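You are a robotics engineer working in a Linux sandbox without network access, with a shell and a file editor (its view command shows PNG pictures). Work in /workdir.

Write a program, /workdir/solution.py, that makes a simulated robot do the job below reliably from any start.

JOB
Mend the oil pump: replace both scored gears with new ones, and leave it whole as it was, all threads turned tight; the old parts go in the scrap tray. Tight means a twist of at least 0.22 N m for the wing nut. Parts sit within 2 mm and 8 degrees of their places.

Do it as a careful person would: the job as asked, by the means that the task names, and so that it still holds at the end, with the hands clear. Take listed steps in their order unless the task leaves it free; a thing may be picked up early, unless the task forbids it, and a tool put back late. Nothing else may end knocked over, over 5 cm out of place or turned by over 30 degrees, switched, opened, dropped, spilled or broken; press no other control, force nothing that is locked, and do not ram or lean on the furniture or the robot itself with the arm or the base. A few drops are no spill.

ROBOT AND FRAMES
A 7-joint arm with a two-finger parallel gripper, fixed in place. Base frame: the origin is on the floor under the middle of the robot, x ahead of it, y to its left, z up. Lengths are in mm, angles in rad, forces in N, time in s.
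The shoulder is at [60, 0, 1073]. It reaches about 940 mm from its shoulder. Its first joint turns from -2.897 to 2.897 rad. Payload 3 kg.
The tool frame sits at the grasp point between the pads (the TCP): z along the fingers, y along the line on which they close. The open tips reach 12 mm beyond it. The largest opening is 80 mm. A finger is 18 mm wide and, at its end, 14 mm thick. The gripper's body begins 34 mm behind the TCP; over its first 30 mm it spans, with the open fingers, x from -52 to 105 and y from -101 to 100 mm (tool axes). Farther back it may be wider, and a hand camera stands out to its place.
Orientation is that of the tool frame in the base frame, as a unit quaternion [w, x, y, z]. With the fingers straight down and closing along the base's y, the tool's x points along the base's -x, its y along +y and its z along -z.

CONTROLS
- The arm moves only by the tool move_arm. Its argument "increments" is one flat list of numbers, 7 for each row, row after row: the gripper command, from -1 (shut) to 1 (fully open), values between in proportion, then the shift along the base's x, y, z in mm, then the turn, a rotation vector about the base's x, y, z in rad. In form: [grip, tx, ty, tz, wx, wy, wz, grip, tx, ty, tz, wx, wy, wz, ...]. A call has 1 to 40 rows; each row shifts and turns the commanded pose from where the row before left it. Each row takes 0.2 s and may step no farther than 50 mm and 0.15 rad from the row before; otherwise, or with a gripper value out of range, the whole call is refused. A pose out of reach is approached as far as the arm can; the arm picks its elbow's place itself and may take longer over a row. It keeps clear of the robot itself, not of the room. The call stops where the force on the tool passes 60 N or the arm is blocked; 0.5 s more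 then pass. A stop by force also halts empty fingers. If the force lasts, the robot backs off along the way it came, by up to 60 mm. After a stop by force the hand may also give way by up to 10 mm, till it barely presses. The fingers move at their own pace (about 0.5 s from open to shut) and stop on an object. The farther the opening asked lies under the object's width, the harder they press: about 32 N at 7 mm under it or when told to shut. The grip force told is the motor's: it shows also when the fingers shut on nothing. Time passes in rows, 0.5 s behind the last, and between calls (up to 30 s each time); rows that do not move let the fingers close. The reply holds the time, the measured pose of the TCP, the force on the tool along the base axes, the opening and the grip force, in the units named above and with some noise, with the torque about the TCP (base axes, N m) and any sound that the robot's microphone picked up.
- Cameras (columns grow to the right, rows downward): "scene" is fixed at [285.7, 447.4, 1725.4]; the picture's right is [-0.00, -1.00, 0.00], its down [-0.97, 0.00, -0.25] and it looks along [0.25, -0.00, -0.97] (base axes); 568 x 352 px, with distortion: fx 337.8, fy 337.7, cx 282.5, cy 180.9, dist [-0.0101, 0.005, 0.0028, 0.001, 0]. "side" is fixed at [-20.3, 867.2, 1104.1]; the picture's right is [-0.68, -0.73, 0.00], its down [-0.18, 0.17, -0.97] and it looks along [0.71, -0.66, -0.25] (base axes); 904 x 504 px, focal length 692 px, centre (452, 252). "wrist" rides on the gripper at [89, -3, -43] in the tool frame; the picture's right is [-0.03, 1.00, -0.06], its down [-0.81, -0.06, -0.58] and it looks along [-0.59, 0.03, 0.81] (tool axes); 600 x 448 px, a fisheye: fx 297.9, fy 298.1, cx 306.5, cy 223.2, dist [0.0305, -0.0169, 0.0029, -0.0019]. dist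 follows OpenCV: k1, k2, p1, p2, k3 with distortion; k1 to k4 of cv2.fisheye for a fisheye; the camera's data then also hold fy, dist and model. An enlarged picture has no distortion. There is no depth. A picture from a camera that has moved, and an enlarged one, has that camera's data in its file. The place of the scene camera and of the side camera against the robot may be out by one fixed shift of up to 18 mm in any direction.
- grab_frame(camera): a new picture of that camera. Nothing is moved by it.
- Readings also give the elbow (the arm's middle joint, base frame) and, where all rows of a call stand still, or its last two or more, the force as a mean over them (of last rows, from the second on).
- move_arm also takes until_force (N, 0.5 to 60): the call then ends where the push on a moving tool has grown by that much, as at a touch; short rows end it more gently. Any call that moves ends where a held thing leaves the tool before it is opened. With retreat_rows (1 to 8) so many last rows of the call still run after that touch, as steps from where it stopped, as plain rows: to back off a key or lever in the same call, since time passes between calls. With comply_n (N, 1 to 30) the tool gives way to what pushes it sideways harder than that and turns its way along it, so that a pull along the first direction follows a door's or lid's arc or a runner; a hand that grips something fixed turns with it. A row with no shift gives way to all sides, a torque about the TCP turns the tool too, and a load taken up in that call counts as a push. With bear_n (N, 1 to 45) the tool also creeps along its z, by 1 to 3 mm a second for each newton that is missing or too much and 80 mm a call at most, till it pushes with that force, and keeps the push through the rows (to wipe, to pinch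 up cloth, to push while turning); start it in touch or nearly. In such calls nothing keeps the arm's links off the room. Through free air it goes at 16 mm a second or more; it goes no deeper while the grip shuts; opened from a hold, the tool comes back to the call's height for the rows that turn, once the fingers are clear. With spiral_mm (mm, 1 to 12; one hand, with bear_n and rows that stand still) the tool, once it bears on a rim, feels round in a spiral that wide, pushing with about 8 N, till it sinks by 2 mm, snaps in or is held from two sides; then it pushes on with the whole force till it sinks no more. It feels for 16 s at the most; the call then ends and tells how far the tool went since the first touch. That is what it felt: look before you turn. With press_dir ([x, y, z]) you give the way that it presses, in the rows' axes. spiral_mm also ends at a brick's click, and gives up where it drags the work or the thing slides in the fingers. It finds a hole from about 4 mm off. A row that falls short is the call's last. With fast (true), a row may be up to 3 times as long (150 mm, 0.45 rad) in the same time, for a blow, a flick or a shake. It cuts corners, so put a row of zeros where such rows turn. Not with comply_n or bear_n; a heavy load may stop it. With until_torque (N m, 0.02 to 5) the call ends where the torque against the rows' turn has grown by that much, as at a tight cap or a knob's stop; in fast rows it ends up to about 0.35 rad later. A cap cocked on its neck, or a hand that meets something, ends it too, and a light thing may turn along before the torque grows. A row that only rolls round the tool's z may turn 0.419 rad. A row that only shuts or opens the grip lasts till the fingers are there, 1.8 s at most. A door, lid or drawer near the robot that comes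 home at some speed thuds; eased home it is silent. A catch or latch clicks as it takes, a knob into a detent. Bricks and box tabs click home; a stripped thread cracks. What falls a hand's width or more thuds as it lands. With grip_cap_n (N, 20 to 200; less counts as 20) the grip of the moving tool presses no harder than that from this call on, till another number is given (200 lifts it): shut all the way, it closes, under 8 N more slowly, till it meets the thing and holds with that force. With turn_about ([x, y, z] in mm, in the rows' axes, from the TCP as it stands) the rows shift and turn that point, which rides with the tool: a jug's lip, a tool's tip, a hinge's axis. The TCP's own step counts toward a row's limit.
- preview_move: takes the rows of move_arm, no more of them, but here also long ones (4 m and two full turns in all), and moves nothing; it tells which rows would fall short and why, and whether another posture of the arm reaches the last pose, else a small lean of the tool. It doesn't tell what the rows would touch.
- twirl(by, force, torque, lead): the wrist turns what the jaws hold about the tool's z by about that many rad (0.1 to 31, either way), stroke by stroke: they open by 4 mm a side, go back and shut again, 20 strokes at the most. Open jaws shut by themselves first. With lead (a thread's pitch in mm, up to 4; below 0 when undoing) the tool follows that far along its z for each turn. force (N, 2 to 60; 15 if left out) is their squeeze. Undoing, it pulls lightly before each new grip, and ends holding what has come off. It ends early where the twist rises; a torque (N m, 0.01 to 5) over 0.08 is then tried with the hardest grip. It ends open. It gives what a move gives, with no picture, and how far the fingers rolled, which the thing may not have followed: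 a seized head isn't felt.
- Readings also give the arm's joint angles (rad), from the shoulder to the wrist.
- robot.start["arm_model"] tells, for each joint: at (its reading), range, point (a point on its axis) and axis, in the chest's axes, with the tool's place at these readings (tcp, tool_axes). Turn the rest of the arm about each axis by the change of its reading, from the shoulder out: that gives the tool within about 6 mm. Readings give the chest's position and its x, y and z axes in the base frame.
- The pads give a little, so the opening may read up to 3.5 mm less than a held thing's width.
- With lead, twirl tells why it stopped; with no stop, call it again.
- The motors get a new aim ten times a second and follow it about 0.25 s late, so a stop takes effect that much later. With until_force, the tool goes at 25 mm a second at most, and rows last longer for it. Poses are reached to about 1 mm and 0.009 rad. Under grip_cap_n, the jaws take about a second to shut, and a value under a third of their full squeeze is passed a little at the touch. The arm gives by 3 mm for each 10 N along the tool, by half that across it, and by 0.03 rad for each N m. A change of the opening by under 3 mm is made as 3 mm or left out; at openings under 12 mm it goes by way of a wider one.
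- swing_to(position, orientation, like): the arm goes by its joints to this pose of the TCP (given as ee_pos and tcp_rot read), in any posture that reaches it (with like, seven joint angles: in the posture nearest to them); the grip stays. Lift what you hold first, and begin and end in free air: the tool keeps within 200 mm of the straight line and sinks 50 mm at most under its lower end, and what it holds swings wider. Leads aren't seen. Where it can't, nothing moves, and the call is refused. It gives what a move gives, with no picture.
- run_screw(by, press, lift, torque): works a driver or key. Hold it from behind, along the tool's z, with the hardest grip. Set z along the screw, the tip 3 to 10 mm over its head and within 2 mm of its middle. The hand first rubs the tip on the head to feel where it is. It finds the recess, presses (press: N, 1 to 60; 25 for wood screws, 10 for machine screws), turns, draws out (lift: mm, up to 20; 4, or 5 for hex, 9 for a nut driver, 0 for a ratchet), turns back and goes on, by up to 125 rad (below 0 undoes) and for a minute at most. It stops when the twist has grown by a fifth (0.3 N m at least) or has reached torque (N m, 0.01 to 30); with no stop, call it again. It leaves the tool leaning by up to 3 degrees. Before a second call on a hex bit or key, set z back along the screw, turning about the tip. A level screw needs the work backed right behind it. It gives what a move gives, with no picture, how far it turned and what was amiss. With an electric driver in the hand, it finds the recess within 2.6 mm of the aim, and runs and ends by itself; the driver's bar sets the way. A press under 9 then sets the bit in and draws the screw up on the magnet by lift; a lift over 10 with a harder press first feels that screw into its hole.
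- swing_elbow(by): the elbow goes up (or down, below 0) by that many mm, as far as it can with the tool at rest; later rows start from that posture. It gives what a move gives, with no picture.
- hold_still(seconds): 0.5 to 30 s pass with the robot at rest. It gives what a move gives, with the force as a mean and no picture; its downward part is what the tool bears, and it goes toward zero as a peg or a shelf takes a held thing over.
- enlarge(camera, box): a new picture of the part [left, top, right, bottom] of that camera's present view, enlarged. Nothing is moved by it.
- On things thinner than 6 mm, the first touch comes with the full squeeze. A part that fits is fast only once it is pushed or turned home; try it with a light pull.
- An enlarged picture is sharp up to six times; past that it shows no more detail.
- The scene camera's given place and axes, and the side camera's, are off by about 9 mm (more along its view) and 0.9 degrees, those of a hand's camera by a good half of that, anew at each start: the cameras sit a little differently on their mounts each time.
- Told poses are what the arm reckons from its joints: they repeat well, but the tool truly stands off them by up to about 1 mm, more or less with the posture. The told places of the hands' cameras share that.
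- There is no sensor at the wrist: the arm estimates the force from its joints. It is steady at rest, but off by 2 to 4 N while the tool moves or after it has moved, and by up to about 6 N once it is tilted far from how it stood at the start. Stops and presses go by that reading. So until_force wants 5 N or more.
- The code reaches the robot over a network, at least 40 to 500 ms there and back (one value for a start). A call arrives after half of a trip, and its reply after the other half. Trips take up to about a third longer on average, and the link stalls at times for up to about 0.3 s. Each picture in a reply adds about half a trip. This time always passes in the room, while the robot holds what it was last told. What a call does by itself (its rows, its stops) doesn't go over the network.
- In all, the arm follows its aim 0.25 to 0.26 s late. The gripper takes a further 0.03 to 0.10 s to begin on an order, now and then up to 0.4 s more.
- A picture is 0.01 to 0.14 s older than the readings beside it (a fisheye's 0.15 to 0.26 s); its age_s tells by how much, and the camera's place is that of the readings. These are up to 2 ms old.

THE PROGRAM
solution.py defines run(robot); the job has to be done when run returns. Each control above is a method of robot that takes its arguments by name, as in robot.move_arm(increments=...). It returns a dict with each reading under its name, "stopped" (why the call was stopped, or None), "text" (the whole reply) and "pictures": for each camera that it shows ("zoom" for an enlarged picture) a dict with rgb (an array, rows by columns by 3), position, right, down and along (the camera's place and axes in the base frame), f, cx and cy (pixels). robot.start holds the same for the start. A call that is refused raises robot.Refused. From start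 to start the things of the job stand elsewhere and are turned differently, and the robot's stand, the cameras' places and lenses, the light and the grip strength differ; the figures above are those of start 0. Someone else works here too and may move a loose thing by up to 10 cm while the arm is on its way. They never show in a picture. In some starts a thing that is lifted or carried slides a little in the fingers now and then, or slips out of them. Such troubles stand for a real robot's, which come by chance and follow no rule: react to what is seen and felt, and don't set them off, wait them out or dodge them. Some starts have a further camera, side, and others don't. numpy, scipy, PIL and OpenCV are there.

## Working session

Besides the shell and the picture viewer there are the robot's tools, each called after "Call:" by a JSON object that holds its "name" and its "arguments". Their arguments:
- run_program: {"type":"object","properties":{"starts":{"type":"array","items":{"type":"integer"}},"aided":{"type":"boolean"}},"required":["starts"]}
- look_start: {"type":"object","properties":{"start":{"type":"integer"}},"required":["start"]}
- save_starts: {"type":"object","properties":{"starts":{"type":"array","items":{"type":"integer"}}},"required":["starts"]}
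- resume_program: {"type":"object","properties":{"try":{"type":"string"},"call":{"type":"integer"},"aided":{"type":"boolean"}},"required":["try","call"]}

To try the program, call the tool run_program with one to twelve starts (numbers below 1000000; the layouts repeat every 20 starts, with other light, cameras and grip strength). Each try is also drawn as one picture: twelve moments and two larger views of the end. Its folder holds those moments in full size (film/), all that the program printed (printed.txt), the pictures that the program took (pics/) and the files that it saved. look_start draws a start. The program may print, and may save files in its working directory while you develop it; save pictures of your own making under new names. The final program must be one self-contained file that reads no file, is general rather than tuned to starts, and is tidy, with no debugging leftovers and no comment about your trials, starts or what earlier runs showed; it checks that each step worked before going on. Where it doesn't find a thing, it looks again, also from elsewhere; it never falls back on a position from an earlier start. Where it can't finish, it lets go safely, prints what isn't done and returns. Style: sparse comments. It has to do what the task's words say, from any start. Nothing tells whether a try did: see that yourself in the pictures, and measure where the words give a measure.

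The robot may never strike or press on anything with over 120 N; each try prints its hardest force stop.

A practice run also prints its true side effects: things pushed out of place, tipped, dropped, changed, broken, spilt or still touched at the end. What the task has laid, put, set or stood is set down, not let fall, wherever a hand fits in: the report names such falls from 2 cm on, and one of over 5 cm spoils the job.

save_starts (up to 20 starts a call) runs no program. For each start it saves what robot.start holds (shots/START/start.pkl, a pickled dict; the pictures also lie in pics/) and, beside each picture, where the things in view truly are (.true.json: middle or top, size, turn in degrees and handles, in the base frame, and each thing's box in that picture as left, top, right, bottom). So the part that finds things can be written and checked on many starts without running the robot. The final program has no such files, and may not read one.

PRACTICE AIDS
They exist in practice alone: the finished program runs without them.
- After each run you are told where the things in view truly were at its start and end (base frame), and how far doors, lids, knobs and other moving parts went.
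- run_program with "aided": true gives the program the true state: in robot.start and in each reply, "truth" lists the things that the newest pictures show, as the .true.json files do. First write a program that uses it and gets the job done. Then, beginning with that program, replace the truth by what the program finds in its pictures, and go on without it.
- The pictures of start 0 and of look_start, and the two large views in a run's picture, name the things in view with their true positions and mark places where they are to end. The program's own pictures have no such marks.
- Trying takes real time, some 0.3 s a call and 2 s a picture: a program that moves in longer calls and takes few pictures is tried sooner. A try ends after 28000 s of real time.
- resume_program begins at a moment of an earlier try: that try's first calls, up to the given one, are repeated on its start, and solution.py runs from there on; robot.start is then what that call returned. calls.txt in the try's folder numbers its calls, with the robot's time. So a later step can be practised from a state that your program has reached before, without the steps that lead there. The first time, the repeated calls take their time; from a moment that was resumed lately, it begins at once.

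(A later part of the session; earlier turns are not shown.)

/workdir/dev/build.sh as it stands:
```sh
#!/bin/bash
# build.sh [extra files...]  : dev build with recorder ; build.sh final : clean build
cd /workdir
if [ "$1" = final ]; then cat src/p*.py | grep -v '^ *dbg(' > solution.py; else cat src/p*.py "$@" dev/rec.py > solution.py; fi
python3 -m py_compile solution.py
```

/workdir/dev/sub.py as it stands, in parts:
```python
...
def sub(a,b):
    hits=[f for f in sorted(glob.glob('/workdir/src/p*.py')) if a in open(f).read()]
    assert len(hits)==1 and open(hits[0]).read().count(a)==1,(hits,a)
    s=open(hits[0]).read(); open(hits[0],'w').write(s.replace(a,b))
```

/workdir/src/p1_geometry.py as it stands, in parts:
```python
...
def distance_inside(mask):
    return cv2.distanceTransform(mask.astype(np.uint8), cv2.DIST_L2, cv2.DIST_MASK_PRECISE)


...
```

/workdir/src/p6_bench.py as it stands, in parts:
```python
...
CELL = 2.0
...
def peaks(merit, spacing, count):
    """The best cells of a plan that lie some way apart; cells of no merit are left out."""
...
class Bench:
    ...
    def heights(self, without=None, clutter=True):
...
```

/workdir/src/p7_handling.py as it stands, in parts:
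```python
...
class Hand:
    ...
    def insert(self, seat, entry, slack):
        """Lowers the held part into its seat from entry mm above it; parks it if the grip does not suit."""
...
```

```bash
cd /workdir && cat src/p5_survey.py src/p6_bench.py
```

```text
# ---------------------------------------------------------------- finding the pump

def hue_mask(rgb, low, high, saturation):
    hsv = cv2.cvtColor(cv2.GaussianBlur(rgb, (0, 0), 1).astype(np.float32) / 255, cv2.COLOR_RGB2HSV)
    return ((hsv[..., 0] - low) % 360 < high - low) & (hsv[..., 1] > saturation) & (hsv[..., 2] > 0.08)


def disc(radius):
    return cv2.getStructuringElement(cv2.MORPH_ELLIPSE, (2 * int(radius) + 1,) * 2)


def hulls(mask, least_area):
    """The convex outlines of a mask's patches, the largest first."""
    mask = cv2.morphologyEx(mask.astype(np.uint8), cv2.MORPH_OPEN, disc(1))
    contours = cv2.findContours(mask, cv2.RETR_EXTERNAL, cv2.CHAIN_APPROX_SIMPLE)[0]
    found = [cv2.convexHull(c)[:, 0] for c in contours]
    return sorted((h for h in found if cv2.contourArea(h) > least_area), key=cv2.contourArea, reverse=True)


def filled(outline, shape):
    return cv2.fillConvexPoly(np.zeros(shape[:2], np.uint8), np.round(outline).astype(np.int32), 1)


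def plate_guesses(view):
    """Rough poses of yellow plates in a view, first those with the most blue bench around them."""
    bench = hue_mask(view.rgb, 165, 275, 0.15)
    found = []
    for hull in hulls(hue_mask(view.rgb, 22, 70, 0.33), (40 * view.f / 1000) ** 2)[:8]:
        inner = cv2.dilate(filled(hull, view.rgb.shape), disc(2))
        rim = cv2.dilate(inner, disc(4)) > inner
        flat = view.on_level(hull, view.frame[2, 3] - 1000)
        centre, sides, angle = cv2.minAreaRect(flat[:, :2].astype(np.float32))
        share = 2 * np.sqrt(np.prod(PLATE_HALF) / np.prod(sides))
        if 0.65 < min(sides) / max(sides) and bench[rim].mean() > 0.3 and share < 2:
            position = view.frame[:3, 3] + share * (np.r_[centre, flat[0, 2]] - view.frame[:3, 3])
            found.append((bench[rim].mean(), pose(position - PLATE_TOP * UP, np.radians(angle) * UP)))
    return [guess for _, guess in sorted(found, key=lambda item: -item[0])]


def slid(view, shape, guess, pixel, keep_height=True):
    """The guess moved so that the shape's middle shows at the pixel."""
    middle = apply(guess, shape.middle)
    eye = view.frame[:3, 3]
    if keep_height:
        return pose(view.on_level(pixel, middle[2]) - middle) @ guess
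    return pose(eye + unit(view.rays(pixel)) * np.linalg.norm(middle - eye) - middle) @ guess


def nudged(frame, x, pivot):
    """The frame shifted by x[:3] and turned by x[3:] about a point given in its own axes."""
    centre = apply(frame, pivot)
    return pose(centre + x[:3], x[3:6]) @ pose(-centre) @ frame


class Survey:
    """Finds the closed pump, and from it the parts' size and the true seat of the hand camera."""

    def __init__(self, arm):
        self.arm = arm
        self.shapes = [(pump_shape(), np.eye(4)), (cover_shape(), pose(FACE * UP))]

    def match(self, view, guess, turns, depths):
        """The pose of a pump of nominal size that explains the view, or None."""
        body, eye = self.shapes[0][0], view.frame[:3, 3]
        guesses = [pose((depth - 1) * (guess[:3, 3] - eye)) @ guess @ spin(angle)
                   for depth in depths for angle in turns]
        best = (0.45, None)
        for _, start, pixel in search(view, body, guesses, 50, 1.5)[:4]:
            start = slid(view, body, start, pixel, keep_height=False)
            x, agreement = fit([(view, shape) for shape, _ in self.shapes],
                               lambda x: [inv(view.frame) @ nudged(start, x, body.middle) @ seat
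                                          for _, seat in self.shapes],
                               [30, 30, 30, 0.02, 0.02, 0.1], [3, 3, 2, 2, 1.3, 0.9, 0.6], self.arm.fingers)
            if score_of(agreement) > best[0]:
                best = (score_of(agreement), nudged(start, x, body.middle))
            if best[0] > 0.58:
                break
        return best[1]

    def from_scene(self):
        picture = self.arm.picture("scene")
        wide = View(picture)
        for guess in plate_guesses(wide)[:3]:
            middle = guess[:3, 3] + 40 * UP
            half = 125 * wide.f / np.linalg.norm(middle - wide.frame[:3, 3])
            view = View(enlarged(self.arm.robot, "scene", picture, wide.project(middle), half))
            turns = np.add.outer(np.arange(4) * PI / 2, [-0.05, 0, 0.05]).ravel()
            found = self.match(view, guess, turns, [1, 0.96, 1.04, 1.08])
            if found is not None:
                return found
        return None

    def from_hand(self):
        view = self.arm.look(apply(self.arm.camera(), (0, -40, 400)), 360)
        for guess in plate_guesses(view)[:3]:
            turns = np.add.outer(np.arange(4) * PI / 2, np.linspace(-0.18, 0.18, 7)).ravel()
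            close = self.arm.look(guess[:3, 3] + 40 * UP, 130)
            found = self.match(close, guess, turns, np.linspace(0.85, 1.15, 7))
            if found is not None:
                return found
        return None

    def rough(self):
        """The pump's pose to a few centimetres; the arm steps aside if it is in the way."""
        arm = self.arm
        first = bearing(arm.tool[:3, 3])
        for side in (None, -0.7, 0.7, 0, -1.3, 1.3):
            if side is not None:
                angle = np.clip(first + side, -1.2, 1.6)
                arm.move(hand_pose(SHOULDER + 400 * level(angle) + 40 * UP, angle), rest=2)
            for attempt in (self.from_scene, self.from_hand):
                found = attempt()
                if found is not None:
                    return found
        raise Trouble("the pump was not found")

    def gather(self):
        """Views of the pump from all round, each with the pose that the pump has in it."""
        arm, guess = self.arm, self.rough()
        ahead = bearing(guess[:3, 3])
        out, across = level(ahead), level(ahead + PI / 2)
        stations = [(370, 0, 0 * out), (215, 0, -0.45 * across), (205, -1.4, 0 * out), (205, 0, 0.35 * out),
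                    (205, 0.5, -0.35 * out), (205, 1.5, 0 * out), (205, 2.7, -0.1 * across)]
        sightings = []
        arm.opening = 80
        for distance, roll, lean in stations:
            middle = guess[:3, 3] + 50 * UP
            arm.move(arm.viewpoint(middle, distance, ahead + roll, lean), rest=2)
            view = arm.look(middle, 100 if sightings else 140)
            depths = [1, 0.96, 1.04] if sightings else np.linspace(0.82, 1.18, 13)
            found = self.match(view, guess, [0, -0.04, 0.04], depths)
            if found is not None:
                sightings.append((view, found))
                guess = pose(np.mean([f[:3, 3] for _, f in sightings], 0), heading(found[:3, 0]) * UP)
            elif not sightings:
                raise Trouble("the hand camera does not see the pump")
        if len(sightings) < 5:
            raise Trouble("too few clear views of the pump")
        return guess, sightings

    def run(self):
        """Calibrates the hand camera; returns the pump's pose and the parts' size."""
        guess, sightings = self.gather()
        mount = self.arm.mount

        def unpack(x):
            error = pose(mount[:3, 3] + x[:3], x[3:6]) @ pose(-mount[:3, 3])
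            return error, pose(x[6:9]) @ guess @ spin(x[9]), 1 + x[10]

        def in_camera(view, x):
            error, pump, size = unpack(x)
            return inv(view.tool @ error @ inv(view.tool) @ view.told) @ pump @ scaled(size)

        def mismatch(x):
            marks = np.array([(*stud, FACE) for stud in STUDS] + [(0, 0, 0)])
            gaps = [(apply(in_camera(v, x), marks) / (1 + x[10]) - apply(inv(v.frame) @ f, marks)) * (1, 1, 0.4)
                    for v, f in sightings]
            return np.r_[np.ravel(gaps), 0.3 * x / sigma]

        sigma = np.array([6, 6, 6, 0.01, 0.01, 0.01, 50, 50, 50, 0.1, 0.05])
        start = least_squares(mismatch, np.zeros(11), x_scale=sigma, loss="soft_l1", f_scale=0.5).x
        x, agreement = fit([(view, shape) for view, _ in sightings for shape, _ in self.shapes],
                           lambda x: [in_camera(view, start + x) @ seat
                                      for view, _ in sightings for _, seat in self.shapes],
                           sigma, [1.2, 0.8, 0.6, 0.45, 0.35], self.arm.fingers)
        if score_of(agreement) < 0.42:
            raise Trouble("the views of the pump do not agree")
        self.arm.mount_error, pump, size = unpack(start + x)
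        error = self.feel_height(pump, (FACE + BOSS_TOP) * size)
        self.arm.mount_error = pose((0, 0, -error)) @ self.arm.mount_error
        return raised(pump, error), size

    def feel_height(self, pump, top):
        """By how much the top of the cover stands higher than it was seen."""
        arm = self.arm
        touch = hand_pose(pump[:3, 3] + (top + FINGER_TIP) * UP, heading(pump[:3, 0]) + PI)
        arm.opening = 0
        arm.move(raised(touch, 50))
        arm.settle(raised(touch, 9), 0.7)
        if arm.move(raised(touch, -10), pace=0.8, until_force=7):
            raise Trouble("the pump is not where it was seen")
        error = arm.tool[2, 3] - touch[2, 3]
        dbg("height error", error)
        arm.move(raised(touch, 50))
        return error



# ---------------------------------------------------------------- the bench

CELL = 2.0
PLAN = np.stack(np.meshgrid(np.arange(-650, 650, CELL), np.arange(-340, 380, CELL), [0.0]), -1)[:, :, 0]
TRAY_RIM, TRAY_FLOOR, TRAY_WALL = 36.0, 4.0, 7.0
CLUTTER_HEIGHT, LEAFLET_HEIGHT, LEAFLET_SLOPE = 20.0, 290.0, 1.9


def grown(plan, distance):
    return cv2.dilate(plan.astype(np.uint8 if plan.dtype == bool else np.float32), disc(distance / CELL))


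def opened(mask, distance):
    return cv2.morphologyEx(mask.astype(np.uint8), cv2.MORPH_OPEN, disc(distance / CELL)) > 0


def peaks(merit, spacing, count):
    """The best cells of a plan that lie some way apart; cells of no merit are left out."""
    merit, found = merit.astype(np.float32), []
    while len(found) < count and merit.max() > 0:
        col, row = cv2.minMaxLoc(merit)[3]
        found.append((row, col))
        cv2.circle(merit, (col, row), int(spacing / CELL), 0, -1)
    return found


class Bench:
    """A plan of the bench in the pump's frame: where it is free, and how high the rest stands."""

    def __init__(self, arm, pump, size):
        self.arm, self.pump, self.level = arm, pump, pump[2, 3]
        self.housing = pump_shape().resized(size)
        self.world = apply(pump, PLAN)
        self.fixed = self.stamped(np.zeros(PLAN.shape[:2], np.float32), self.housing, pump)
        self.clutter = np.zeros(PLAN.shape[:2], bool)
        self.leaflet = np.zeros_like(self.fixed)
        self.parts, self.snaps = [], []
        self.tray, self.tray_half = None, None

    def cells(self, points):
        index = np.round((apply(inv(self.pump), points)[..., :2] - PLAN[0, 0, :2]) / CELL).astype(int)
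        return np.clip(index[..., 1], 0, PLAN.shape[0] - 1), np.clip(index[..., 0], 0, PLAN.shape[1] - 1)

    def stamped(self, heights, shape, frame):
        points = apply(frame, shape.bulk)
        np.maximum.at(heights, self.cells(points), (points[:, 2] - self.level).astype(np.float32))
        return heights

    def snap(self, held):
        """A picture of the hand camera, the pixels that a held part leaves free, and the tool's pose."""
        rgb = np.ascontiguousarray(self.arm.picture("wrist")["rgb"], np.uint8)
        free = np.pad(np.ones(np.subtract(rgb.shape[:2], 6), np.uint8), 3)
        if held:
            outline = cv2.convexHull(self.arm.fisheye(apply(held.pose, held.shape.corners)).astype(np.float32))
            free[cv2.dilate(filled(outline, rgb.shape), disc(6)) > 0] = 0
        return rgb, free, self.arm.tool

    def flatten(self, snap, height):
        """A picture laid out on the plan at that height, and the cells that it covers."""
        rgb, free, tool = snap
        points = self.world + height * UP
        pixels = self.arm.fisheye(points, tool).astype(np.float32)
        covered = unit(apply(inv(self.arm.camera(tool)), points))[..., 2] > 0.5
        covered &= cv2.remap(free, pixels, None, cv2.INTER_NEAREST) > 0
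        return cv2.remap(rgb, pixels, None, cv2.INTER_LINEAR, borderMode=cv2.BORDER_REPLICATE), covered

    def strangeness(self, height):
        """For each picture of the last scan, from 0 where the blue top shows to 1 where it does not."""
        layers = []
        for snap in self.snaps:
            rgb, covered = self.flatten(snap, height)
            colour = cv2.GaussianBlur(rgb.astype(np.float32), (0, 0), 0.8) + 4
            blue = np.log(colour[..., 2] / colour[..., 0])
            usual = np.median(blue[covered & (np.abs(PLAN[..., 1] + 60) < 150)])
            layers.append(np.where(covered, np.clip((usual - blue) / 0.4, 0, 1), 1).astype(np.float32))
        return np.array(layers)

    def digest(self, snaps):
        self.snaps = snaps
        for snap in snaps:
            self.see_tray(snap)
        self.clutter = opened((self.strangeness(0).min(0) > 0.5) & (grown(self.fixed, 4) == 0)
                              & (self.depth_in_tray(self.world) < -25), 8)
        self.leaflet[:] = 0
        for hull in hulls(self.clutter & (PLAN[..., 1] > 75), 3000):
            sides = np.roll(hull, -1, 0) - hull
            front = np.argmax(sides[:, 0])
            inward = unit(np.array([-sides[front, 1], sides[front, 0]]))
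            behind = (PLAN[..., :2] - PLAN[hull[front, 1], hull[front, 0], :2]) @ inward
            wedge = np.clip(LEAFLET_SLOPE * (behind + 6), 0, LEAFLET_HEIGHT)
            self.leaflet[:] = np.maximum(self.leaflet, wedge * grown(filled(hull, PLAN.shape), 8))

    def see_tray(self, snap):
        (rim, covered), (foot, foot_covered) = self.flatten(snap, TRAY_RIM), self.flatten(snap, 0)
        patches = [hulls(hue_mask(rgb, -35, 20, 0.35) & mask & (self.fixed == 0), 100 * 100 / CELL ** 2)
                   for rgb, mask in ((rim, covered), (foot, foot_covered))]
        if not all(patches):
            return False
        plan = filled(patches[0][0], PLAN.shape) & (filled(patches[1][0], PLAN.shape) | ~foot_covered)
        for hull in hulls(plan, 100 * 100 / CELL ** 2):
            centre, sides, angle = cv2.minAreaRect(hull.astype(np.float32) * CELL)
            if 110 < min(sides) and max(sides) < 210:
                self.tray = self.pump @ pose((*(PLAN[0, 0, :2] + centre), 0), np.radians(angle) * UP)
                self.tray_half = np.array(sides) / 2
                dbg("tray", self.tray[:3, 3], sides, np.degrees(heading(self.tray[:3, 0])))
                return True
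        return False

    def depth_in_tray(self, points):
        if self.tray is None:
            return np.full(np.shape(points)[:-1], -np.inf)
        return (self.tray_half - np.abs(apply(inv(self.tray), points)[..., :2])).min(-1)

    def heights(self, without=None, clutter=True):
        heights = np.maximum(self.fixed, self.leaflet)
        if clutter:
            heights = np.maximum(heights, self.clutter * np.float32(CLUTTER_HEIGHT))
        depth = self.depth_in_tray(self.world)
        heights[depth > -2] = TRAY_RIM + 2
        heights[depth > TRAY_WALL + 2] = TRAY_FLOOR
        for part in self.parts:
            if part is not without and part.pose is not None:
                self.stamped(heights, part.shape, part.pose)
        return grown(heights, CELL)

    def clearance(self, heights, tool, opening, load=()):
        finger = FINGER + (0, opening / 2, 0)
        points = apply(tool, np.vstack([HAND, finger, finger * (1, -1, 1), *load]))
        return (points[:, 2] - self.level - heights[self.cells(points)]).min() - 1.5

    def levels_near(self, part, point):
        """The heights, roughly, of what a part could lie on near the point."""
        near = self.heights(part)[np.linalg.norm((self.world - point)[..., :2], axis=-1) < 30]
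        bins = np.round(near[near < 100] / 22)
        return [np.median(near[near < 100][bins == b]) for b in np.unique(bins) if np.mean(bins == b) > 0.08] or [0]

    def raised_spots(self, part, point):
        """Points on the pump and other things near a place where a part fell, the nearest first."""
        distance = np.linalg.norm((self.world - point)[..., :2], axis=-1)
        heights = grown(self.heights(part), 10)
        return [self.world[cell] for cell in peaks((170 - distance) * (heights > 0) * (heights < 120), 45, 20)]

    def free_spots(self, part, room, near):
        """Points on the bench with that much room round them, handy for the arm and near a point."""
        space = distance_inside(self.heights(part) == 0) * CELL
        reach = np.linalg.norm((self.world - SHOULDER)[..., :2], axis=-1)
        cost = (np.linalg.norm((self.world - near)[..., :2], axis=-1) + 8 * np.maximum(room - space, 0)
                + 4 * np.maximum(np.abs(reach - 560) - 110, 0)
                + 4 * np.maximum(175 - np.linalg.norm(PLAN, axis=-1), 0))
        return [self.world[cell] for cell in peaks((5000 - cost) * (space > part.shape.radius + 5), 50, 8)]

    def tray_spots(self, part):
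        depth = self.depth_in_tray(self.world)
        space = distance_inside((self.heights(part) <= TRAY_FLOOR) & (depth > 0)) * CELL
        merit = 500 + 4 * np.minimum(space, 42) - depth - 0.2 * np.linalg.norm(self.world - SHOULDER, axis=-1)
        return [self.world[cell] + TRAY_FLOOR * UP for cell in peaks(merit * (space > 26), 12, 6)]

    def odd_spots(self, part, count):
        """Points where something small stands out from the bench, the plainest first."""
        radius = part.shape.radius
        layers = self.strangeness(min(radius / 2, 20))
        large = grown(opened(layers.min(0) > 0.5, min(0.55 * radius, 20)), 5) > 0
        known = self.stamped(np.zeros_like(self.fixed), self.housing, self.pump)
        for other in self.parts:
            if other is not part and other.pose is not None:
                self.stamped(known, other.shape, other.pose)
        known = (grown(known, 10) > 0) | (self.leaflet > 0) | (self.depth_in_tray(self.world) > -5)
        open_top = ~known & (~large | (radius > 50))
        merit = np.min([cv2.GaussianBlur(np.maximum(layer - 0.2, 0) * open_top, (0, 0), 0.4 * radius / CELL)
                        for layer in layers], 0)
        return [self.world[cell] for cell in peaks(merit * open_top - 0.01, 45, count)]
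```

```bash
cd /workdir && cat src/p7_handling.py
```

```text
# ---------------------------------------------------------------- moving about

APPROACH = 32.0
Option = namedtuple("Option", "cost tool opening choice")


class Pilot:
    """Picks poses that the arm can take and gets it there clear of the things on the bench."""

    def __init__(self, arm, bench):
        self.arm, self.bench = arm, bench
        self.held, self.in_hand = None, None

    def choose(self, options, part=None, margin=0.0, most_lean=1.1):
        """The best option that is in reach and leaves the hand clear, or None."""
        ranked = []
        for option in options:
            lean = PI - tilt_of(option.tool)
            if lean < most_lean and stretch(option.tool) < 0.99 and ROLL_RANGE[0] < roll_of(option.tool) < ROLL_RANGE[1]:
                effort = (0.8 * lean + 1.5 * abs(option.tool[2, 1]) + 0.1 * abs(roll_of(option.tool) - 0.3)
                          + 12 * max(stretch(option.tool) - 0.96, 0))
                ranked.append((option.cost + effort, option))
        ranked.sort(key=lambda item: item[0])
        for clutter in (True, False):
            heights = grown(self.bench.heights(part, clutter), margin)
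            roomy = grown(heights, 5)
            clear = ((cost + 0.4 * (self.bench.clearance(roomy, option.tool, option.opening) < margin), option)
                     for cost, option in ranked
                     if all(self.bench.clearance(heights, backed(option.tool, back), option.opening) > margin
                            for back in (0, 15, APPROACH)))
            for _, option in sorted(itertools.islice(clear, 25), key=lambda item: item[0]):
                if self.arm.reaches(raised(option.tool, 60), option.tool):
                    return option
        return None

    def travel(self, target):
        """Up, across and down to the target; a held part is carried no higher than is needed."""
        arm, start = self.arm, self.arm.aim
        heights = grown(self.bench.heights(self.held), 14)
        load = [apply(self.in_hand, self.held.shape.corners)] if self.held else []
        needed = [step[2, 3] + 16 - self.bench.clearance(heights, step, arm.width, load)
                  for step in [start] + between(start, target, 10)]
        height = max(*needed, target[2, 3] if self.held else self.bench.level + 100, min(start[2, 3], target[2, 3]))
        way = [raised(end, max(height - end[2, 3], 0)) for end in (start, target)] + [target]
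        rows = []
        for leg, pace in zip(zip([start] + way, way), (20, 35, 20)):
            if not np.allclose(*leg, atol=1e-3):
                rows += arm.rows_between(*leg, pace) + [arm.row()]
        done = arm.send(rows + [arm.row()])
        self.check_hold()
        if not done:
            raise Mishap("the arm was stopped on its way")

    def check_hold(self):
        if self.held:
            self.held.pose = self.arm.tool @ self.in_hand
            if self.arm.width < 0.8:
                part, self.held = self.held, None
                raise Mishap(f"the {part.name} slipped out of the fingers")

    def hover(self, point, distance, yaw, slant):
        """Takes a wide picture of the bench round the point, from as near above it as the arm gets."""
        station = self.arm.viewpoint(point, distance, yaw, slant=slant)
        while stretch(station) > 0.97:
            station = pose(-10 * level(bearing(station[:3, 3]))) @ station
        room = self.bench.clearance(grown(self.bench.heights(self.held), 20), station, self.arm.width)
        self.travel(raised(station, max(60 - room, 0)))

    def scan(self):
        pump, snaps = self.bench.pump, []
        for x in (-270, 0, 270):
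            self.hover(apply(pump, (x, -30, 0)), 420, heading(pump[:3, 1]), 0.4)
            snaps.append(self.bench.snap(self.held))
        self.bench.digest(snaps)


# ---------------------------------------------------------------- finding the parts

GOOD_FIT = 0.48


def best_of(fits):
    return max(fits, key=lambda item: item[0])


def looks_brown(view, shape, frame):
    pixels = view.project(apply(frame, (shape.bulk[::5] + shape.middle) / 2))
    col, row = np.clip(pixels, 0, view.size - 1).astype(int).T
    red, _, blue = view.rgb[row, col].mean(0) + 1
    dbg("colour", np.log(red / blue))
    return bool(red > 1.55 * blue)


class Finder:
    def __init__(self, pilot):
        self.pilot, self.arm, self.bench = pilot, pilot.arm, pilot.bench
        self.views = []

    def others(self, part):
        return [(self.bench.housing, self.bench.pump)] + [
            (other.shape, other.pose) for other in self.bench.parts if other is not part and other.pose is not None]

    def screens(self, part, view):
        back = inv(view.frame)
        return self.arm.fingers(view) + [(shape, back @ frame) for shape, frame in self.others(part)]

    def inspect(self, part, point, radius, earlier=()):
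        """Goes where the point shows well, from another side than in the earlier views, and looks."""
        arm, ahead = self.arm, bearing(point)
        sides = [unit(view.frame[:3, 3] - point) for view in earlier]
        marks = point + np.c_[arc(8, count=6), np.full(6, 6)]
        options = []
        for distance, roll, lean in itertools.product((170, 230, 320), np.arange(-1.3, 3, 0.7), (0, 0.35, 0.6)):
            distance = max(distance, 2.4 * radius)
            tool = arm.viewpoint(point, distance, ahead + roll, -lean * level(ahead + PI / 2), slant=0.5)
            eye = arm.camera(tool)[:3, 3]
            hidden = np.any([shape.hides(apply(inv(frame), marks), apply(inv(frame), eye))
                             for shape, frame in self.others(part)], 0).mean()
            alike = sum(max(0.6 - np.linalg.norm(unit(eye - point) - side), 0) for side in sides)
            options.append(Option(distance / 150 + 3 * hidden + 4 * alike + 0.1 * abs(roll - roll_of(arm.aim)),
                                  tool, arm.width, None))
        best = self.pilot.choose(options, margin=14)
        if best is None:
            return None
        self.pilot.travel(best.tool)
        return arm.look(point, radius)

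    def refine(self, part, guess, views, spreads=(2, 1.4, 1, 0.7, 0.5, 0.35)):
        middle = part.shape.middle
        x, agreement = fit([(view, part.shape) for view in views],
                           lambda x: [inv(view.frame) @ nudged(guess, x, middle) for view in views],
                           (6, 6, 6, 0.1, 0.1, 0.1), spreads, lambda view: self.screens(part, view))
        return score_of(agreement), nudged(guess, x, middle)

    def spot(self, part, view, guesses, reach, keep_height=True):
        """The score and pose of the best guess, after sliding it over the view and fitting it."""
        found = search(view, part.shape, guesses, reach, part.kind.cell, self.screens(part, view))
        return best_of(self.refine(part, slid(view, part.shape, guess, pixel, keep_height), [view])
                       for _, guess, pixel in found[:2 + int(np.sqrt(len(found)) / 2)])

    def confirm(self, part, view, guesses, reach):
        """Tells whether the part shows in this view and in a second one; notes its pose if so."""
        if view is None:
            return False
        score, found = self.spot(part, view, guesses, reach)
        middle = apply(found, part.shape.middle)
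        dbg("spot", part.name, round(score, 2), middle, np.degrees(tilt_of(found)).round(1), len(guesses))
        taken = any(other is not part and other.kind is part.kind and other.pose is not None
                    and np.linalg.norm(other.middle - middle) < 10 for other in self.bench.parts)
        if score < GOOD_FIT or taken or part.brown not in (None, looks_brown(view, part.shape, found)):
            return False
        views = [view, self.inspect(part, middle, part.shape.radius + 14, [view]) or view]
        score, found = self.refine(part, found, views, (3, 2, 1.4, 1, 0.7, 0.5, 0.35))
        dbg("confirm", part.name, round(score, 2), apply(inv(self.bench.pump), found[:3, 3]), np.degrees(tilt_of(found)).round(1), np.degrees(heading((inv(self.bench.pump) @ found)[:3, 0])).round(1))
        if score > GOOD_FIT:
            part.pose, self.views = found, views
        return score > GOOD_FIT

    def is_at(self, part, place):
        view = self.inspect(part, apply(place, part.shape.middle), part.shape.radius + 22)
        turns = np.arange(0, part.kind.period, 3.5 / part.shape.radius)
        return self.confirm(part, view, [place @ spin(angle) for angle in turns], 12)

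    def lies_near(self, part, point, anyhow=False):
        """Looks for the part round a point of the bench: in its poses of rest, or at any slant."""
        levels = self.bench.levels_near(part, point)
        view = self.inspect(part, point + (np.mean(levels) + 12) * UP, part.shape.radius + 52)
        step, rests = 3.5 * part.kind.cell / part.shape.radius, part.kind.rests
        if anyhow:
            step, period = 0.2, np.degrees(part.kind.period)
            tilts = np.arange(10, 45 if period > 200 else 175, 12)
            rests = rests + rest_poses(part.shape, list(itertools.product(tilts, np.arange(0, period - 1, 18))))
        guesses = [pose(point + height * UP, angle * UP) @ rest for height in levels for rest in rests
                   for angle in (np.arange(0, part.kind.period, step) if tilt_of(rest) < 0.1
                                 else np.arange(0, 2 * PI, step))]
        return self.confirm(part, view, guesses, 45)

    def locate(self, part):
        """Finds the part: where it was last known, round about there, or anywhere on the bench."""
        if self.is_at(part, part.pose):
            return
        below = np.r_[part.middle[:2], self.bench.level]
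        if apart(below, part.seat[:3, 3]) < 30 and self.is_at(part, part.seat):
            return
        if not self.lies_near(part, below):
            self.pilot.scan()
            self.hunt(part, below)

    def hunt(self, part, near):
        odd = [point for point in self.bench.odd_spots(part, 8) if apart(point, SHOULDER) < 1000]
        high = self.bench.raised_spots(part, near)
        tries = ([(point, False) for point in odd[:3]] + [(point, True) for point in high[:2] + odd[:2]]
                 + [(point, False) for point in odd[3:]] + [(point, True) for point in high[2:]])
        if not any(self.lies_near(part, point, anyhow) for point, anyhow in tries):
            raise Mishap(f"the {part.name} was not found")

    def check_in_hand(self):
        """Measures how the held part sits in the fingers; False if it cannot be made out."""
        arm, pilot, part = self.arm, self.pilot, self.pilot.held
        pilot.check_hold()
        view = arm.look(part.middle, part.shape.radius + 18)
        sight = unit(part.middle - view.frame[:3, 3])
        for pitches, turns in ((np.linspace(-0.24, 0.24, 5), (0, -0.2, 0.2)),
                               (np.linspace(-1.5, 1.5, 21), np.arange(0, min(part.kind.period, PI), 0.21))):
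            guesses = [pose(depth * sight) @ arm.tool @ tipped(pitch) @ pilot.in_hand @ spin(angle)
                       for depth in (0, -6, 6, 12) for pitch in pitches for angle in turns]
            score, found = self.spot(part, view, guesses, 16, keep_height=False)
            dbg("in hand", part.name, round(score, 2), apply(inv(arm.tool) @ found, part.shape.middle) - apply(pilot.in_hand, part.shape.middle), np.degrees(rotvec((inv(arm.tool) @ found @ inv(pilot.in_hand))[:3, :3])))
            if score > GOOD_FIT:
                part.pose = max(part.twins(found), key=lambda twin: np.sum(twin[:3, :3] * part.pose[:3, :3]))
                pilot.in_hand = inv(arm.tool) @ part.pose
                return True
        return False

    def find_tray(self):
        bench, pilot = self.bench, self.pilot
        for _ in range(5):
            if bench.tray is not None:
                before = bench.tray[:3, 3]
                pilot.hover(before + TRAY_RIM * UP, 185, bearing(before), 0.45)
                if pilot.held:
                    self.check_in_hand()
                if bench.see_tray(bench.snap(pilot.held)):
                    if apart(before, bench.tray[:3, 3]) < 12:
                        return
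                    continue
            pilot.scan()
        raise Mishap("the scrap tray was not found")


# ---------------------------------------------------------------- picking and placing

FEELS = [(0, 0, 0), (0, 0, 0), (0, 0, 0.04), (0, 0, -0.04), (0.9, 0, 0), (-0.9, 0, 0), (0, 0.9, 0), (0, -0.9, 0)]


class Hand:
    def __init__(self, finder):
        self.finder, self.pilot, self.arm, self.bench = finder, finder.pilot, finder.arm, finder.bench
        self.as_taken = None

    def pick_up(self, part, height):
        """Grips a part that has just been located and lifts it."""
        arm, pilot = self.arm, self.pilot

        def best_grasp(grasps):
            return pilot.choose([Option(g.cost, part.pose @ g.frame, g.opening, g) for g in grasps], part)

        best = best_grasp(part.kind.grasps) or best_grasp(part.rough_grasps())
        if best is None:
            raise Mishap(f"the {part.name} cannot be gripped where it is")
        grasp = best.choice
        dbg("grasp", part.name, grasp.cost, np.degrees(PI - tilt_of(best.tool)).round(), roll_of(best.tool), stretch(best.tool))
        pilot.travel(backed(best.tool, APPROACH))
        arm.grip(grasp.opening)
        view = arm.look(part.middle, part.shape.radius + 12)
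        score, found = self.finder.refine(part, part.pose, [view])
        if score < GOOD_FIT or np.linalg.norm(apply(found, part.shape.middle) - part.middle) > 4:
            raise Mishap(f"the {part.name} is no longer where it was")
        part.pose = self.finder.refine(part, found, self.finder.views + [view])[1]
        self.reach_in(part.pose @ grasp.frame, 0.6)
        if not 0.5 * grasp.width < arm.grip(0) < grasp.width + 4:
            arm.grip(grasp.opening)
            arm.move(backed(arm.aim, APPROACH), pace=10)
            raise Mishap(f"the fingers did not close on the {part.name} as they should")
        self.hold(part, grasp, height)

    def reach_in(self, tool, within):
        arm = self.arm
        arm.settle(backed(tool, 22), within + 0.2)
        if not (arm.move(tool, pace=5, until_force=12) and arm.correct(tool, within)):
            arm.move(backed(tool, APPROACH), pace=10)
            raise Mishap("the open fingers met something")

    def hold(self, part, grasp, height):
        self.pilot.held, self.pilot.in_hand = part, inv(grasp.frame)
        self.as_taken = resting(part.shape, part.pose)
        done = self.arm.shift(height * UP, pace=5, until_force=45)
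        self.pilot.check_hold()
        if not done:
            self.release()
            raise Mishap(f"the {part.name} does not come up")

    def release(self):
        arm, pilot = self.arm, self.pilot
        pilot.check_hold()
        pilot.held = None
        arm.grip(arm.width + 10)
        arm.move(backed(arm.aim, APPROACH), pace=8)

    def touch_down(self, tool, force=10):
        """Lowers the hand till it touches, 5 mm under that pose at most; returns its height over the pose."""
        arm = self.arm
        if arm.aim[2, 3] < tool[2, 3] + 4 or arm.move(raised(tool, 3), pace=3, until_force=force):
            arm.move(raised(tool, -5), pace=1, until_force=7)
        self.pilot.check_hold()
        return arm.tool[2, 3] - tool[2, 3]

    def laying(self, spots):
        """The best way to lay the held part on one of the spots: as upright as the hand allows."""
        part, to_tool = self.pilot.held, inv(self.pilot.in_hand)
        rests = [(2 * tilt_of(rest), rest) for rest in part.kind.rests + part.kind.leanings] + [(7, self.as_taken)]
        options = []
        for cost, rest in rests:
            for twin in part.twins(rest) if tilt_of(rest) > 0.1 else [rest]:
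                if abs((twin @ to_tool)[2, 1]) < 0.45:
                    for (rank, spot), angle in itertools.product(enumerate(spots), np.arange(24) * PI / 12):
                        place = pose(spot, angle * UP) @ twin
                        options.append(Option(cost + 0.1 * rank, place @ to_tool, self.arm.width + 10, place))
        best = self.pilot.choose(options, part)
        if best is None:
            raise Mishap(f"there is no room to set the {part.name} down")
        dbg("laying", part.name, np.degrees(tilt_of(best.choice)).round(), np.degrees(PI - tilt_of(best.tool)).round(), roll_of(best.tool), stretch(best.tool))
        return best.choice

    def carry(self, plan, height):
        """Brings the held part over the place that plan gives, planning anew if it slides on the way."""
        pilot, part = self.pilot, self.pilot.held
        for _ in range(3):
            place = plan()
            if place is None:
                break
            pilot.travel(raised(place, height) @ inv(pilot.in_hand))
            expected = apply(part.pose, part.shape.corners)
            self.finder.check_in_hand()
            if np.abs(apply(part.pose, part.shape.corners) - expected).max() < 3:
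                break
        return place

    def set_down(self, spots, height=18):
        place = self.carry(lambda: self.laying(spots), height)
        tool = place @ inv(self.pilot.in_hand)
        self.arm.move(raised(tool, height))
        if self.touch_down(tool) > 5:
            self.arm.shift(height * UP)
            self.bench.avoid(place[:3, 3])
            raise Mishap(f"the {self.pilot.held.name} met something on its way down")
        self.release()

    def park(self):
        part = self.pilot.held
        self.set_down(self.bench.free_spots(part, part.shape.radius / 2 + 55, part.middle))

    def insert(self, seat, entry, slack):
        """Lowers the held part into its seat from entry mm above it; parks it if the grip does not suit."""
        arm, pilot, part = self.arm, self.pilot, self.pilot.held

        def plan():
            options = [Option(0, twin @ inv(pilot.in_hand), arm.width + 10, twin) for twin in seats]
            best = pilot.choose(options, part, most_lean=0.55)
            return best and best.choice

        seats = [seat @ spin(angle) for angle in np.arange(0, 2 * PI - 0.01, part.kind.seat_period)]
        seat = self.carry(plan, entry + 16)
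        if seat is None:
            return self.park()
        for x, y, angle in FEELS:
            tool = pose((x, y, 0)) @ seat @ spin(angle) @ inv(pilot.in_hand)
            arm.settle(raised(tool, min(entry + 4, part.pose[2, 3] - seat[2, 3])))
            short = self.touch_down(tool, 16)
            dbg("insert", part.name, short)
            if short < slack:
                return self.release()
            arm.shift(5 * UP, pace=5, rest=2)
            if not self.finder.check_in_hand():
                break
        arm.move(raised(tool, entry + 16), pace=5)
        raise Mishap(f"the {part.name} does not go into its place")
```

```bash
cd /workdir && cat src/p8_job.py dev/rec.py
```

```text
# ---------------------------------------------------------------- wing nuts

TIGHT = 0.42
SHORTEST_THREAD = 4.0


class Threads:
    """Turns wing nuts by half turns, holding them by the hub and rising clear of the cover in between."""

    def __init__(self, hand):
        self.hand, self.arm, self.pilot = hand, hand.arm, hand.pilot

    def take(self, nut, way):
        """Grips the nut with the wrist wound back for a stroke that way; returns the stroke's angle."""
        arm, grasp = self.arm, nut.kind.grasps[0]
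        end = bearing(nut.seat[:3, 3]) + EASY_ROLL + way * PI / 2
        angle = way * (0.6 + (way * (end - heading(nut.pose[:3, 0])) - 0.6) % PI)
        nut.pose = pose((*nut.seat[:2, 3], nut.pose[2, 3]), (end - angle) * UP)
        tool = nut.pose @ grasp.frame
        if np.linalg.norm(arm.aim[:3, 3] - tool[:3, 3]) > 30:
            self.pilot.travel(backed(tool, APPROACH))
            arm.opening = grasp.opening
        self.hand.reach_in(tool, 0.8)
        if abs(arm.grip(0) - grasp.width) > 3:
            self.let_go(nut)
            raise Mishap("the fingers did not close on a wing nut's hub")
        return angle

    def stroke(self, nut, angle, step, **options):
        arm, before = self.arm, self.arm.tool
        count = int(abs(angle) / step) + 1
        done = arm.send([arm.row(PITCH * angle / (2 * PI) / count * UP, angle / count * UP)] * count, **options)
        turned = angle if done else roll_of(arm.tool) - roll_of(before)
        nut.pose = raised(nut.pose, PITCH * turned / (2 * PI)) @ spin(turned)
        return done

    def let_go(self, nut):
        self.arm.opening = nut.kind.grasps[0].opening
        self.arm.send([self.arm.row(), self.arm.row(11 * UP), self.arm.row(11 * UP)])

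    def comes_off(self):
        """A light pull on the gripped nut."""
        arm, before = self.arm, self.arm.tool
        arm.shift(4 * UP, pace=2.1)
        if arm.tool[2, 3] - before[2, 3] > 2.5:
            return True
        arm.shift(-4 * UP)
        return False

    def undo(self, nut):
        """Unscrews the nut and lifts it off its stud."""
        while nut.over_seat() < 17:
            if not self.stroke(nut, self.take(nut, 1), 0.4):
                self.let_go(nut)
                raise Mishap("the hand was stopped while it turned a wing nut")
            dbg("undo", nut.over_seat())
            if nut.over_seat() > SHORTEST_THREAD and self.comes_off():
                return self.hand.hold(nut, nut.kind.grasps[0], 16)
            self.let_go(nut)
        raise Mishap("a wing nut does not come off")

    def tighten(self, nut):
        """Runs the nut down and turns it till the measured twist is well over what counts as tight."""
        arm, idle = self.arm, [0.0]
        while nut.over_seat() > -1.8:
            angle = self.take(nut, -1)
            if len(idle) == 1:
                arm.shift(-1.2 * UP)
            idle.append(arm.twist)
            near = nut.over_seat() < 1.3 * PITCH
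            stopped = not self.stroke(nut, angle, 0.12 if near else 0.4, until_torque=0.45)
            dbg("tighten", nut.over_seat(), stopped, arm.twist)
            for _ in range(10 if near or stopped else 0):
                twist = arm.mean_twist() - np.mean(idle)
                dbg("twist", twist, np.mean(idle), arm.width)
                if twist > TIGHT:
                    return self.let_go(nut)
                if twist < 0.1:
                    break
                self.stroke(nut, -0.12, 0.07)
            self.let_go(nut)
        raise Mishap("a wing nut does not get tight")


# ---------------------------------------------------------------- the job

SEATED = 1.6


class Job:
    """Each step first looks at its part and returns True if all is as it should be; else it acts."""

    def __init__(self, robot):
        self.robot, self.arm, self.pilot = robot, Arm(robot), None
        self.tight = set()
        self.todo = ([("find the pump", self.find_pump), ("find the new gears", self.find_gears)]
                     + [(f"take off wing nut {i + 1}", self.take_off_nut, i) for i in range(3)]
                     + [("take off the cover", self.take_off_cover)]
                     + [(f"put scored gear {i + 1} in the scrap tray", self.scrap_gear, i) for i in range(2)]
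                     + [(f"fit new gear {i + 1}", self.fit_gear, i) for i in range(2)]
                     + [("put the cover back", self.fit_cover)]
                     + [(f"fit and tighten wing nut {i + 1}", self.fit_nut, i) for i in range(3)]
                     + [(f"see that scored gear {i + 1} is still in the tray", self.scrap_gear, i) for i in range(2)])

    def find_pump(self):
        pump, size = Survey(self.arm).run()
        dbg("RESULT", pump[:3, 3], np.degrees(heading(pump[:3, 0])), size)
        self.size = size
        self.bench = Bench(self.arm, pump, size)
        self.pilot = Pilot(self.arm, self.bench)
        self.finder = Finder(self.pilot)
        self.hand = Hand(self.finder)
        self.threads = Threads(self.hand)

        def seat(x, y, z, angle=0.0):
            return pump @ pose(size * np.array([x, y, z]), angle * UP)

        nut, gear = nut_kind(size), gear_kind(size)
        studs = [seat(*stud, FACE + LID) for stud in STUDS]
        bores = [seat(*bore, GEAR_FOOT, i * TOOTH / 2) for i, bore in enumerate(BORES)]
        self.cover = Part("cover", cover_kind(size), seat(0, 0, FACE), seat(0, 0, FACE))
        self.nuts = [Part("wing nut", nut, place, place) for place in studs]
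        self.old = [Part("scored gear", gear, place, place, brown=True) for place in bores]
        self.new = [Part("new gear", gear, None, place, brown=False) for place in bores]
        self.bench.parts = [self.cover] + self.nuts + self.old + self.new
        return True

    def find_gears(self):
        self.pilot.scan()
        for gear in self.new:
            if gear.pose is None:
                self.finder.hunt(gear, self.bench.pump[:3, 3])
        return True

    def is_aside(self, part):
        return apart(part.middle, self.bench.pump[:3, 3]) > 130 and tilt_of(part.pose) < 0.2

    def take_off_nut(self, index):
        nut = self.nuts[index]
        self.finder.locate(nut)
        if self.is_aside(nut):
            return True
        if nut.over_seat() < 14:
            self.threads.undo(nut)
        else:
            self.hand.pick_up(nut, 10)
        self.hand.park()
        return False

    def take_off_cover(self):
        self.finder.locate(self.cover)
        if self.is_aside(self.cover):
            return True
        self.hand.pick_up(self.cover, 32)
        self.hand.park()
        return False

    def scrap_gear(self, index):
        gear = self.old[index]
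        if gear.over_seat() > SEATED:
            self.finder.find_tray()
        self.finder.locate(gear)
        if self.bench.depth_in_tray(gear.middle) > 20 and gear.middle[2] < self.bench.level + 45:
            return True
        self.hand.pick_up(gear, 40)
        self.finder.find_tray()
        self.hand.set_down(self.bench.tray_spots(gear), 45)
        return False

    def fit_gear(self, index):
        gear, mate = self.new[index], self.new[1 - index]
        self.finder.locate(gear)
        if gear.over_seat() < SEATED:
            return True
        mesh = heading(mate.seat[:3, 0]) - heading(mate.pose[:3, 0]) if mate.over_seat() < SEATED else 0.0
        self.hand.pick_up(gear, 10)
        self.hand.insert(gear.seat @ spin(mesh), (FACE - GEAR_FOOT) * self.size, 2.5)
        return False

    def fit_cover(self):
        cover = self.cover
        self.finder.locate(cover)
        if cover.over_seat() < SEATED:
            return True
        self.hand.pick_up(cover, 10)
        self.hand.insert(cover.seat, (GEAR_FOOT + GEAR_LENGTH - FACE) * self.size, 2.5)
        return False

    def fit_nut(self, index):
        nut = self.nuts[index]
        self.finder.locate(nut)
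        stud = (STUD_TOP - FACE - LID) * self.size
        if nut in self.tight:
            if nut.over_seat() < SEATED + 0.4:
                return True
            self.tight.remove(nut)
            self.threads.undo(nut)
        elif nut.over_seat() < stud - 3:
            self.threads.tighten(nut)
            self.tight.add(nut)
            return False
        else:
            self.hand.pick_up(nut, 10)
        self.hand.insert(raised(nut.seat, stud / 2), stud / 2, stud / 2 - 4)
        return False

    def work(self):
        while self.todo:
            name, step, *arguments = self.todo[0]
            dbg("STEP", name, checkpoint(self))
            self.attempt(step, arguments)
            self.todo.pop(0)

    def attempt(self, step, arguments):
        mishaps = []
        for _ in range(14):
            try:
                if self.pilot and self.pilot.held:
                    self.hand.park()
                self.arm.raise_elbow()
                if step(*arguments):
                    return
            except (Mishap, self.robot.Refused) as mishap:
                dbg("MISHAP", mishap)
                mishaps.append(str(mishap))
                if mishaps.count(str(mishap)) > 3:
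                    break
        raise Trouble(mishaps[-1] if mishaps else "it does not come out right")

    def withdraw(self):
        """Sets down what is still held and lifts the hand clear."""
        arm = self.arm
        if self.pilot is None:
            return
        if self.pilot.held:
            try:
                self.hand.park()
            except Trouble:
                arm.shift((self.bench.level + FINGER_TIP - arm.tool[2, 3]) * UP, pace=3, until_force=8)
                arm.grip(arm.width + 10)
        arm.shift(max(self.bench.level + 220 - arm.tool[2, 3], 0) * UP, pace=20)


def run(robot):
    job = Job(robot)
    try:
        job.work()
        print("The pump is mended.")
    except Trouble as trouble:
        print(f"Stopped: {trouble}. Not done: " + "; ".join(name for name, *_ in job.todo) + ".")
    job.withdraw()


# ======== development recorder
import pickle as _pk, time as _tm, traceback as _tb
np.set_printoptions(precision=2, suppress=True, linewidth=200)
class _Rec:
    def __init__(s, robot):
        s._r = robot; s.start = robot.start; s.Refused = robot.Refused; s.n = 0; s.t = 0
        s.f = open('log.pkl', 'wb'); s.txt = open('log.txt', 'w'); s.put('start', {}, robot.start)
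    def put(s, name, kw, r):
        q = {k: v for k, v in r.items() if k != 'pictures'}
        q['pictures'] = {c: {k: (cv2.imencode('.jpg', v, [1, 97, cv2.IMWRITE_JPEG_SAMPLING_FACTOR, cv2.IMWRITE_JPEG_SAMPLING_FACTOR_444])[1] if k == 'rgb' else v) for k, v in p.items()} for c, p in r.get('pictures', {}).items()}
        _pk.dump((name, kw, q), s.f); s.f.flush()
        s.t = r.get('time', s.t)
        who = '<'.join(f.name for f in _tb.extract_stack()[::-1] if f.filename == _tb.extract_stack()[-1].filename and f.name not in ('put', 'call', 'send', 'run', '_run'))
        extra = [l[:110] for l in r['text'].split('\n') if not l.startswith(('time', 'ee_pos', 'tcp', 'contact', 'mean', 'wrist', 'width', 'gripper', 'joint', 'elbow', 'chest', 'stops so', 'taken')) and 'of its own' not in l]
        o = {k: v for k, v in kw.items() if k not in ('increments', 'box')}
        st = ' p%s F%s Tz%s w%s q7 %s' % (r['ee_pos'], r['contact_force'], r['wrist_torque'][2], r['width'], r['joint angles'][6]) if 'ee_pos' in r else ''
        print('%d t%.0f %s %s%s %s %s' % (s.n, s.t, name[:4], who[:70], st.replace(', ', ','), o or '', extra or ''), file=s.txt, flush=True)
    def __getattr__(s, name):
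        def call(**kw):
            r = getattr(s._r, name)(**kw); s.n += 1; s.put(name, kw, r); return r
        return call
_run = run
def run(robot):
    global _R
    _R = _Rec(robot); t0 = _tm.time(); c0 = _tm.process_time()
    try: _run(_R)
    finally: print('wall %.0f cpu %.0f' % (_tm.time() - t0, _tm.process_time() - c0), file=_R.txt, flush=True)
def dbg(*a): print('   #', *a, file=_R.txt, flush=True)
_fit = fit
def fit(*a, **k):
    x, ag = _fit(*a, **k)
    who = '<'.join(f.name for f in _tb.extract_stack()[-2:-6:-1])
    print('   ~fit', who, len(ag), 'score %.2f' % score_of(ag), x, file=_R.txt, flush=True)
    return x, ag
import io as _io, types as _ty
class _P(_pk.Pickler):
    def persistent_id(s, o):
        if isinstance(o, _Rec): return ('rec', '')
        if isinstance(o, (type, _ty.FunctionType)) and globals().get(getattr(o, '__name__', '')) is o and o.__module__ == _Rec.__module__: return ('g', o.__name__)
        if isinstance(o, View): return ('none', '')
def checkpoint(job):
    import gzip
    with gzip.open('job%04d.pkl.gz' % _R.n, 'wb', 1) as f: _P(f).dump(job)
    return _R.n
def restore(path, robot):
    import gzip
    class U(_pk.Unpickler):
        def persistent_load(s, p): return robot if p[0] == 'rec' else None if p[0] == 'none' else globals()[p[1]]
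    return U(gzip.open(path)).load()
```

```bash
cd /workdir && cat dev/sub.py dev/s.sh dev/c.sh && python3 - <<'EOF'
import sys; sys.path.insert(0,'dev')
from sub import sub
sub("""        self.leaflet = np.zeros_like(self.fixed)
""","""        self.leaflet = np.zeros_like(self.fixed)
        self.shunned = np.zeros_like(self.clutter)
""")
sub("""    def free_spots(self, part, room, near):
        \"\"\"Points on the bench with that much room round them, handy for the arm and near a point.\"\"\"
        space = distance_inside(self.heights(part) == 0) * CELL
""","""    def avoid(self, point):
        self.shunned |= np.linalg.norm((self.world - point)[..., :2], axis=-1) < 15

    def free_spots(self, part, room, near):
        \"\"\"Points on the bench with that much room round them, handy for the arm and near a point.\"\"\"
        space = distance_inside((self.heights(part) == 0) & ~self.shunned) * CELL
""")
sub("peaks(merit * (space > 26), 12, 6)]","peaks(merit * (space > 26) * ~self.shunned, 12, 6)]")
EOF
dev/build.sh && ls runs | tail -3; df -h /workdir | tail -1
```

```text
import glob
def sub(a,b):
    hits=[f for f in sorted(glob.glob('/workdir/src/p*.py')) if a in open(f).read()]
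    assert len(hits)==1 and open(hits[0]).read().count(a)==1,(hits,a)
    s=open(hits[0]).read(); open(hits[0],'w').write(s.replace(a,b))
#!/bin/bash
# s.sh run [pattern] : the dbg lines of a run, shortened
grep -aE "${2:-^   #|^wall}" /workdir/runs/$1/log.txt | sed -E 's/([0-9]\.[0-9]{2})[0-9]+/\1/g; s/ +/ /g; s/\[ /[/g; s/ \]/]/g' | cut -c1-${3:-170}
#!/bin/bash
# c.sh run from to : calls
awk -v a=$2 -v b=$3 '/^[0-9]/{n=$1} n>=a && n<=b' /workdir/runs/$1/log.txt | grep -v '~fit' | sed -E 's/<work.* p\[/ p[/; s/ move / /; s/([0-9]\.[0-9]{2})[0-9]+/\1/g; s/(<[a-z_]+)(<[a-z_]+)[a-z_<]* p\[/\1\2 p[/' | cut -c1-${4:-190}
013_start0
014_start0
014_start9
/dev/vda        252G  2.0G   80G   3% /
```

Call:
{"name": "run_program", "arguments": {"starts": [0,105]}}

```text
start 0: the program ran to its end; ended at 1922 s after 1536 calls; force stops 0; side effects: none; picture: runs/015_start0/film.png
truly, at the start (base frame, mm): new gear middle [400.0, 470.0, 771.0], turned 60.0 degrees; new gear middle [560.0, 467.0, 760.0], turned -137.0 degrees; pump cover middle [619.0, 347.0, 816.0], turned -49.0 degrees; wing nut middle [557.0, 358.0, 821.0], turned -49.0 degrees; wing nut middle [622.0, 283.0, 821.0], turned 151.0 degrees; wing nut middle [649.0, 373.0, 822.0], turned 23.0 degrees; scored gear middle [602.0, 356.0, 798.0], turned -49.0 degrees; scored gear middle [626.0, 328.0, 798.0], turned -31.0 degrees; scrap tray top [810.0, 146.0, 744.0], turned -65.0 degrees; scrap tray middle [810.0, 146.0, 758.0], turned -65.0 degrees
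truly, at the end (base frame, mm): new gear middle [626.0, 328.0, 798.0], turned 77.0 degrees; new gear middle [603.0, 356.0, 798.0], turned -13.0 degrees; pump cover middle [620.0, 346.0, 816.0], turned -49.0 degrees; wing nut middle [557.0, 358.0, 821.0], turned 171.0 degrees; wing nut middle [622.0, 283.0, 821.0], turned 165.0 degrees; wing nut middle [649.0, 373.0, 821.0], turned 152.0 degrees; scored gear middle [784.0, 168.0, 775.0], turned -90.0 degrees; scored gear middle [815.0, 111.0, 775.0], turned -45.0 degrees; scrap tray top [810.0, 146.0, 744.0], turned -65.0 degrees; scrap tray middle [810.0, 146.0, 758.0], turned -65.0 degrees
The pump is mended.

start 105: the program ran to its end; ended at 2276 s after 1392 calls; force stops 0; side effects: none; picture: runs/015_start105/film.png
truly, at the start (base frame, mm): new gear middle [570.0, 699.0, 765.0], turned -76.0 degrees; new gear middle [383.0, 717.0, 765.0], turned 12.0 degrees; pump cover middle [631.0, 479.0, 809.0], turned -43.0 degrees; wing nut middle [570.0, 484.0, 813.0], turned -43.0 degrees; wing nut middle [639.0, 419.0, 813.0], turned -43.0 degrees; wing nut middle [657.0, 507.0, 813.0], turned -43.0 degrees; scored gear middle [613.0, 486.0, 792.0], turned -43.0 degrees; scored gear middle [639.0, 463.0, 792.0], turned -25.0 degrees; scrap tray top [826.0, 321.0, 740.0], turned -54.0 degrees
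truly, at the end (base frame, mm): new gear middle [639.0, 463.0, 792.0], turned -27.0 degrees; new gear middle [613.0, 486.0, 792.0], turned -7.0 degrees; pump cover middle [631.0, 480.0, 809.0], turned -43.0 degrees; wing nut middle [570.0, 484.0, 813.0], turned -41.0 degrees; wing nut middle [639.0, 419.0, 813.0], turned -57.0 degrees; wing nut middle [657.0, 507.0, 813.0], turned -68.0 degrees; scored gear middle [797.0, 334.0, 765.0], turned -89.0 degrees; scored gear middle [858.0, 306.0, 765.0], turned -30.0 degrees; scrap tray top [826.0, 321.0, 740.0], turned -54.0 degrees; scrap tray middle [826.0, 321.0, 755.0], turned -54.0 degrees; leaflet middle [841.0, 698.0, 868.0], turned -35.0 degrees
The pump is mended.
```

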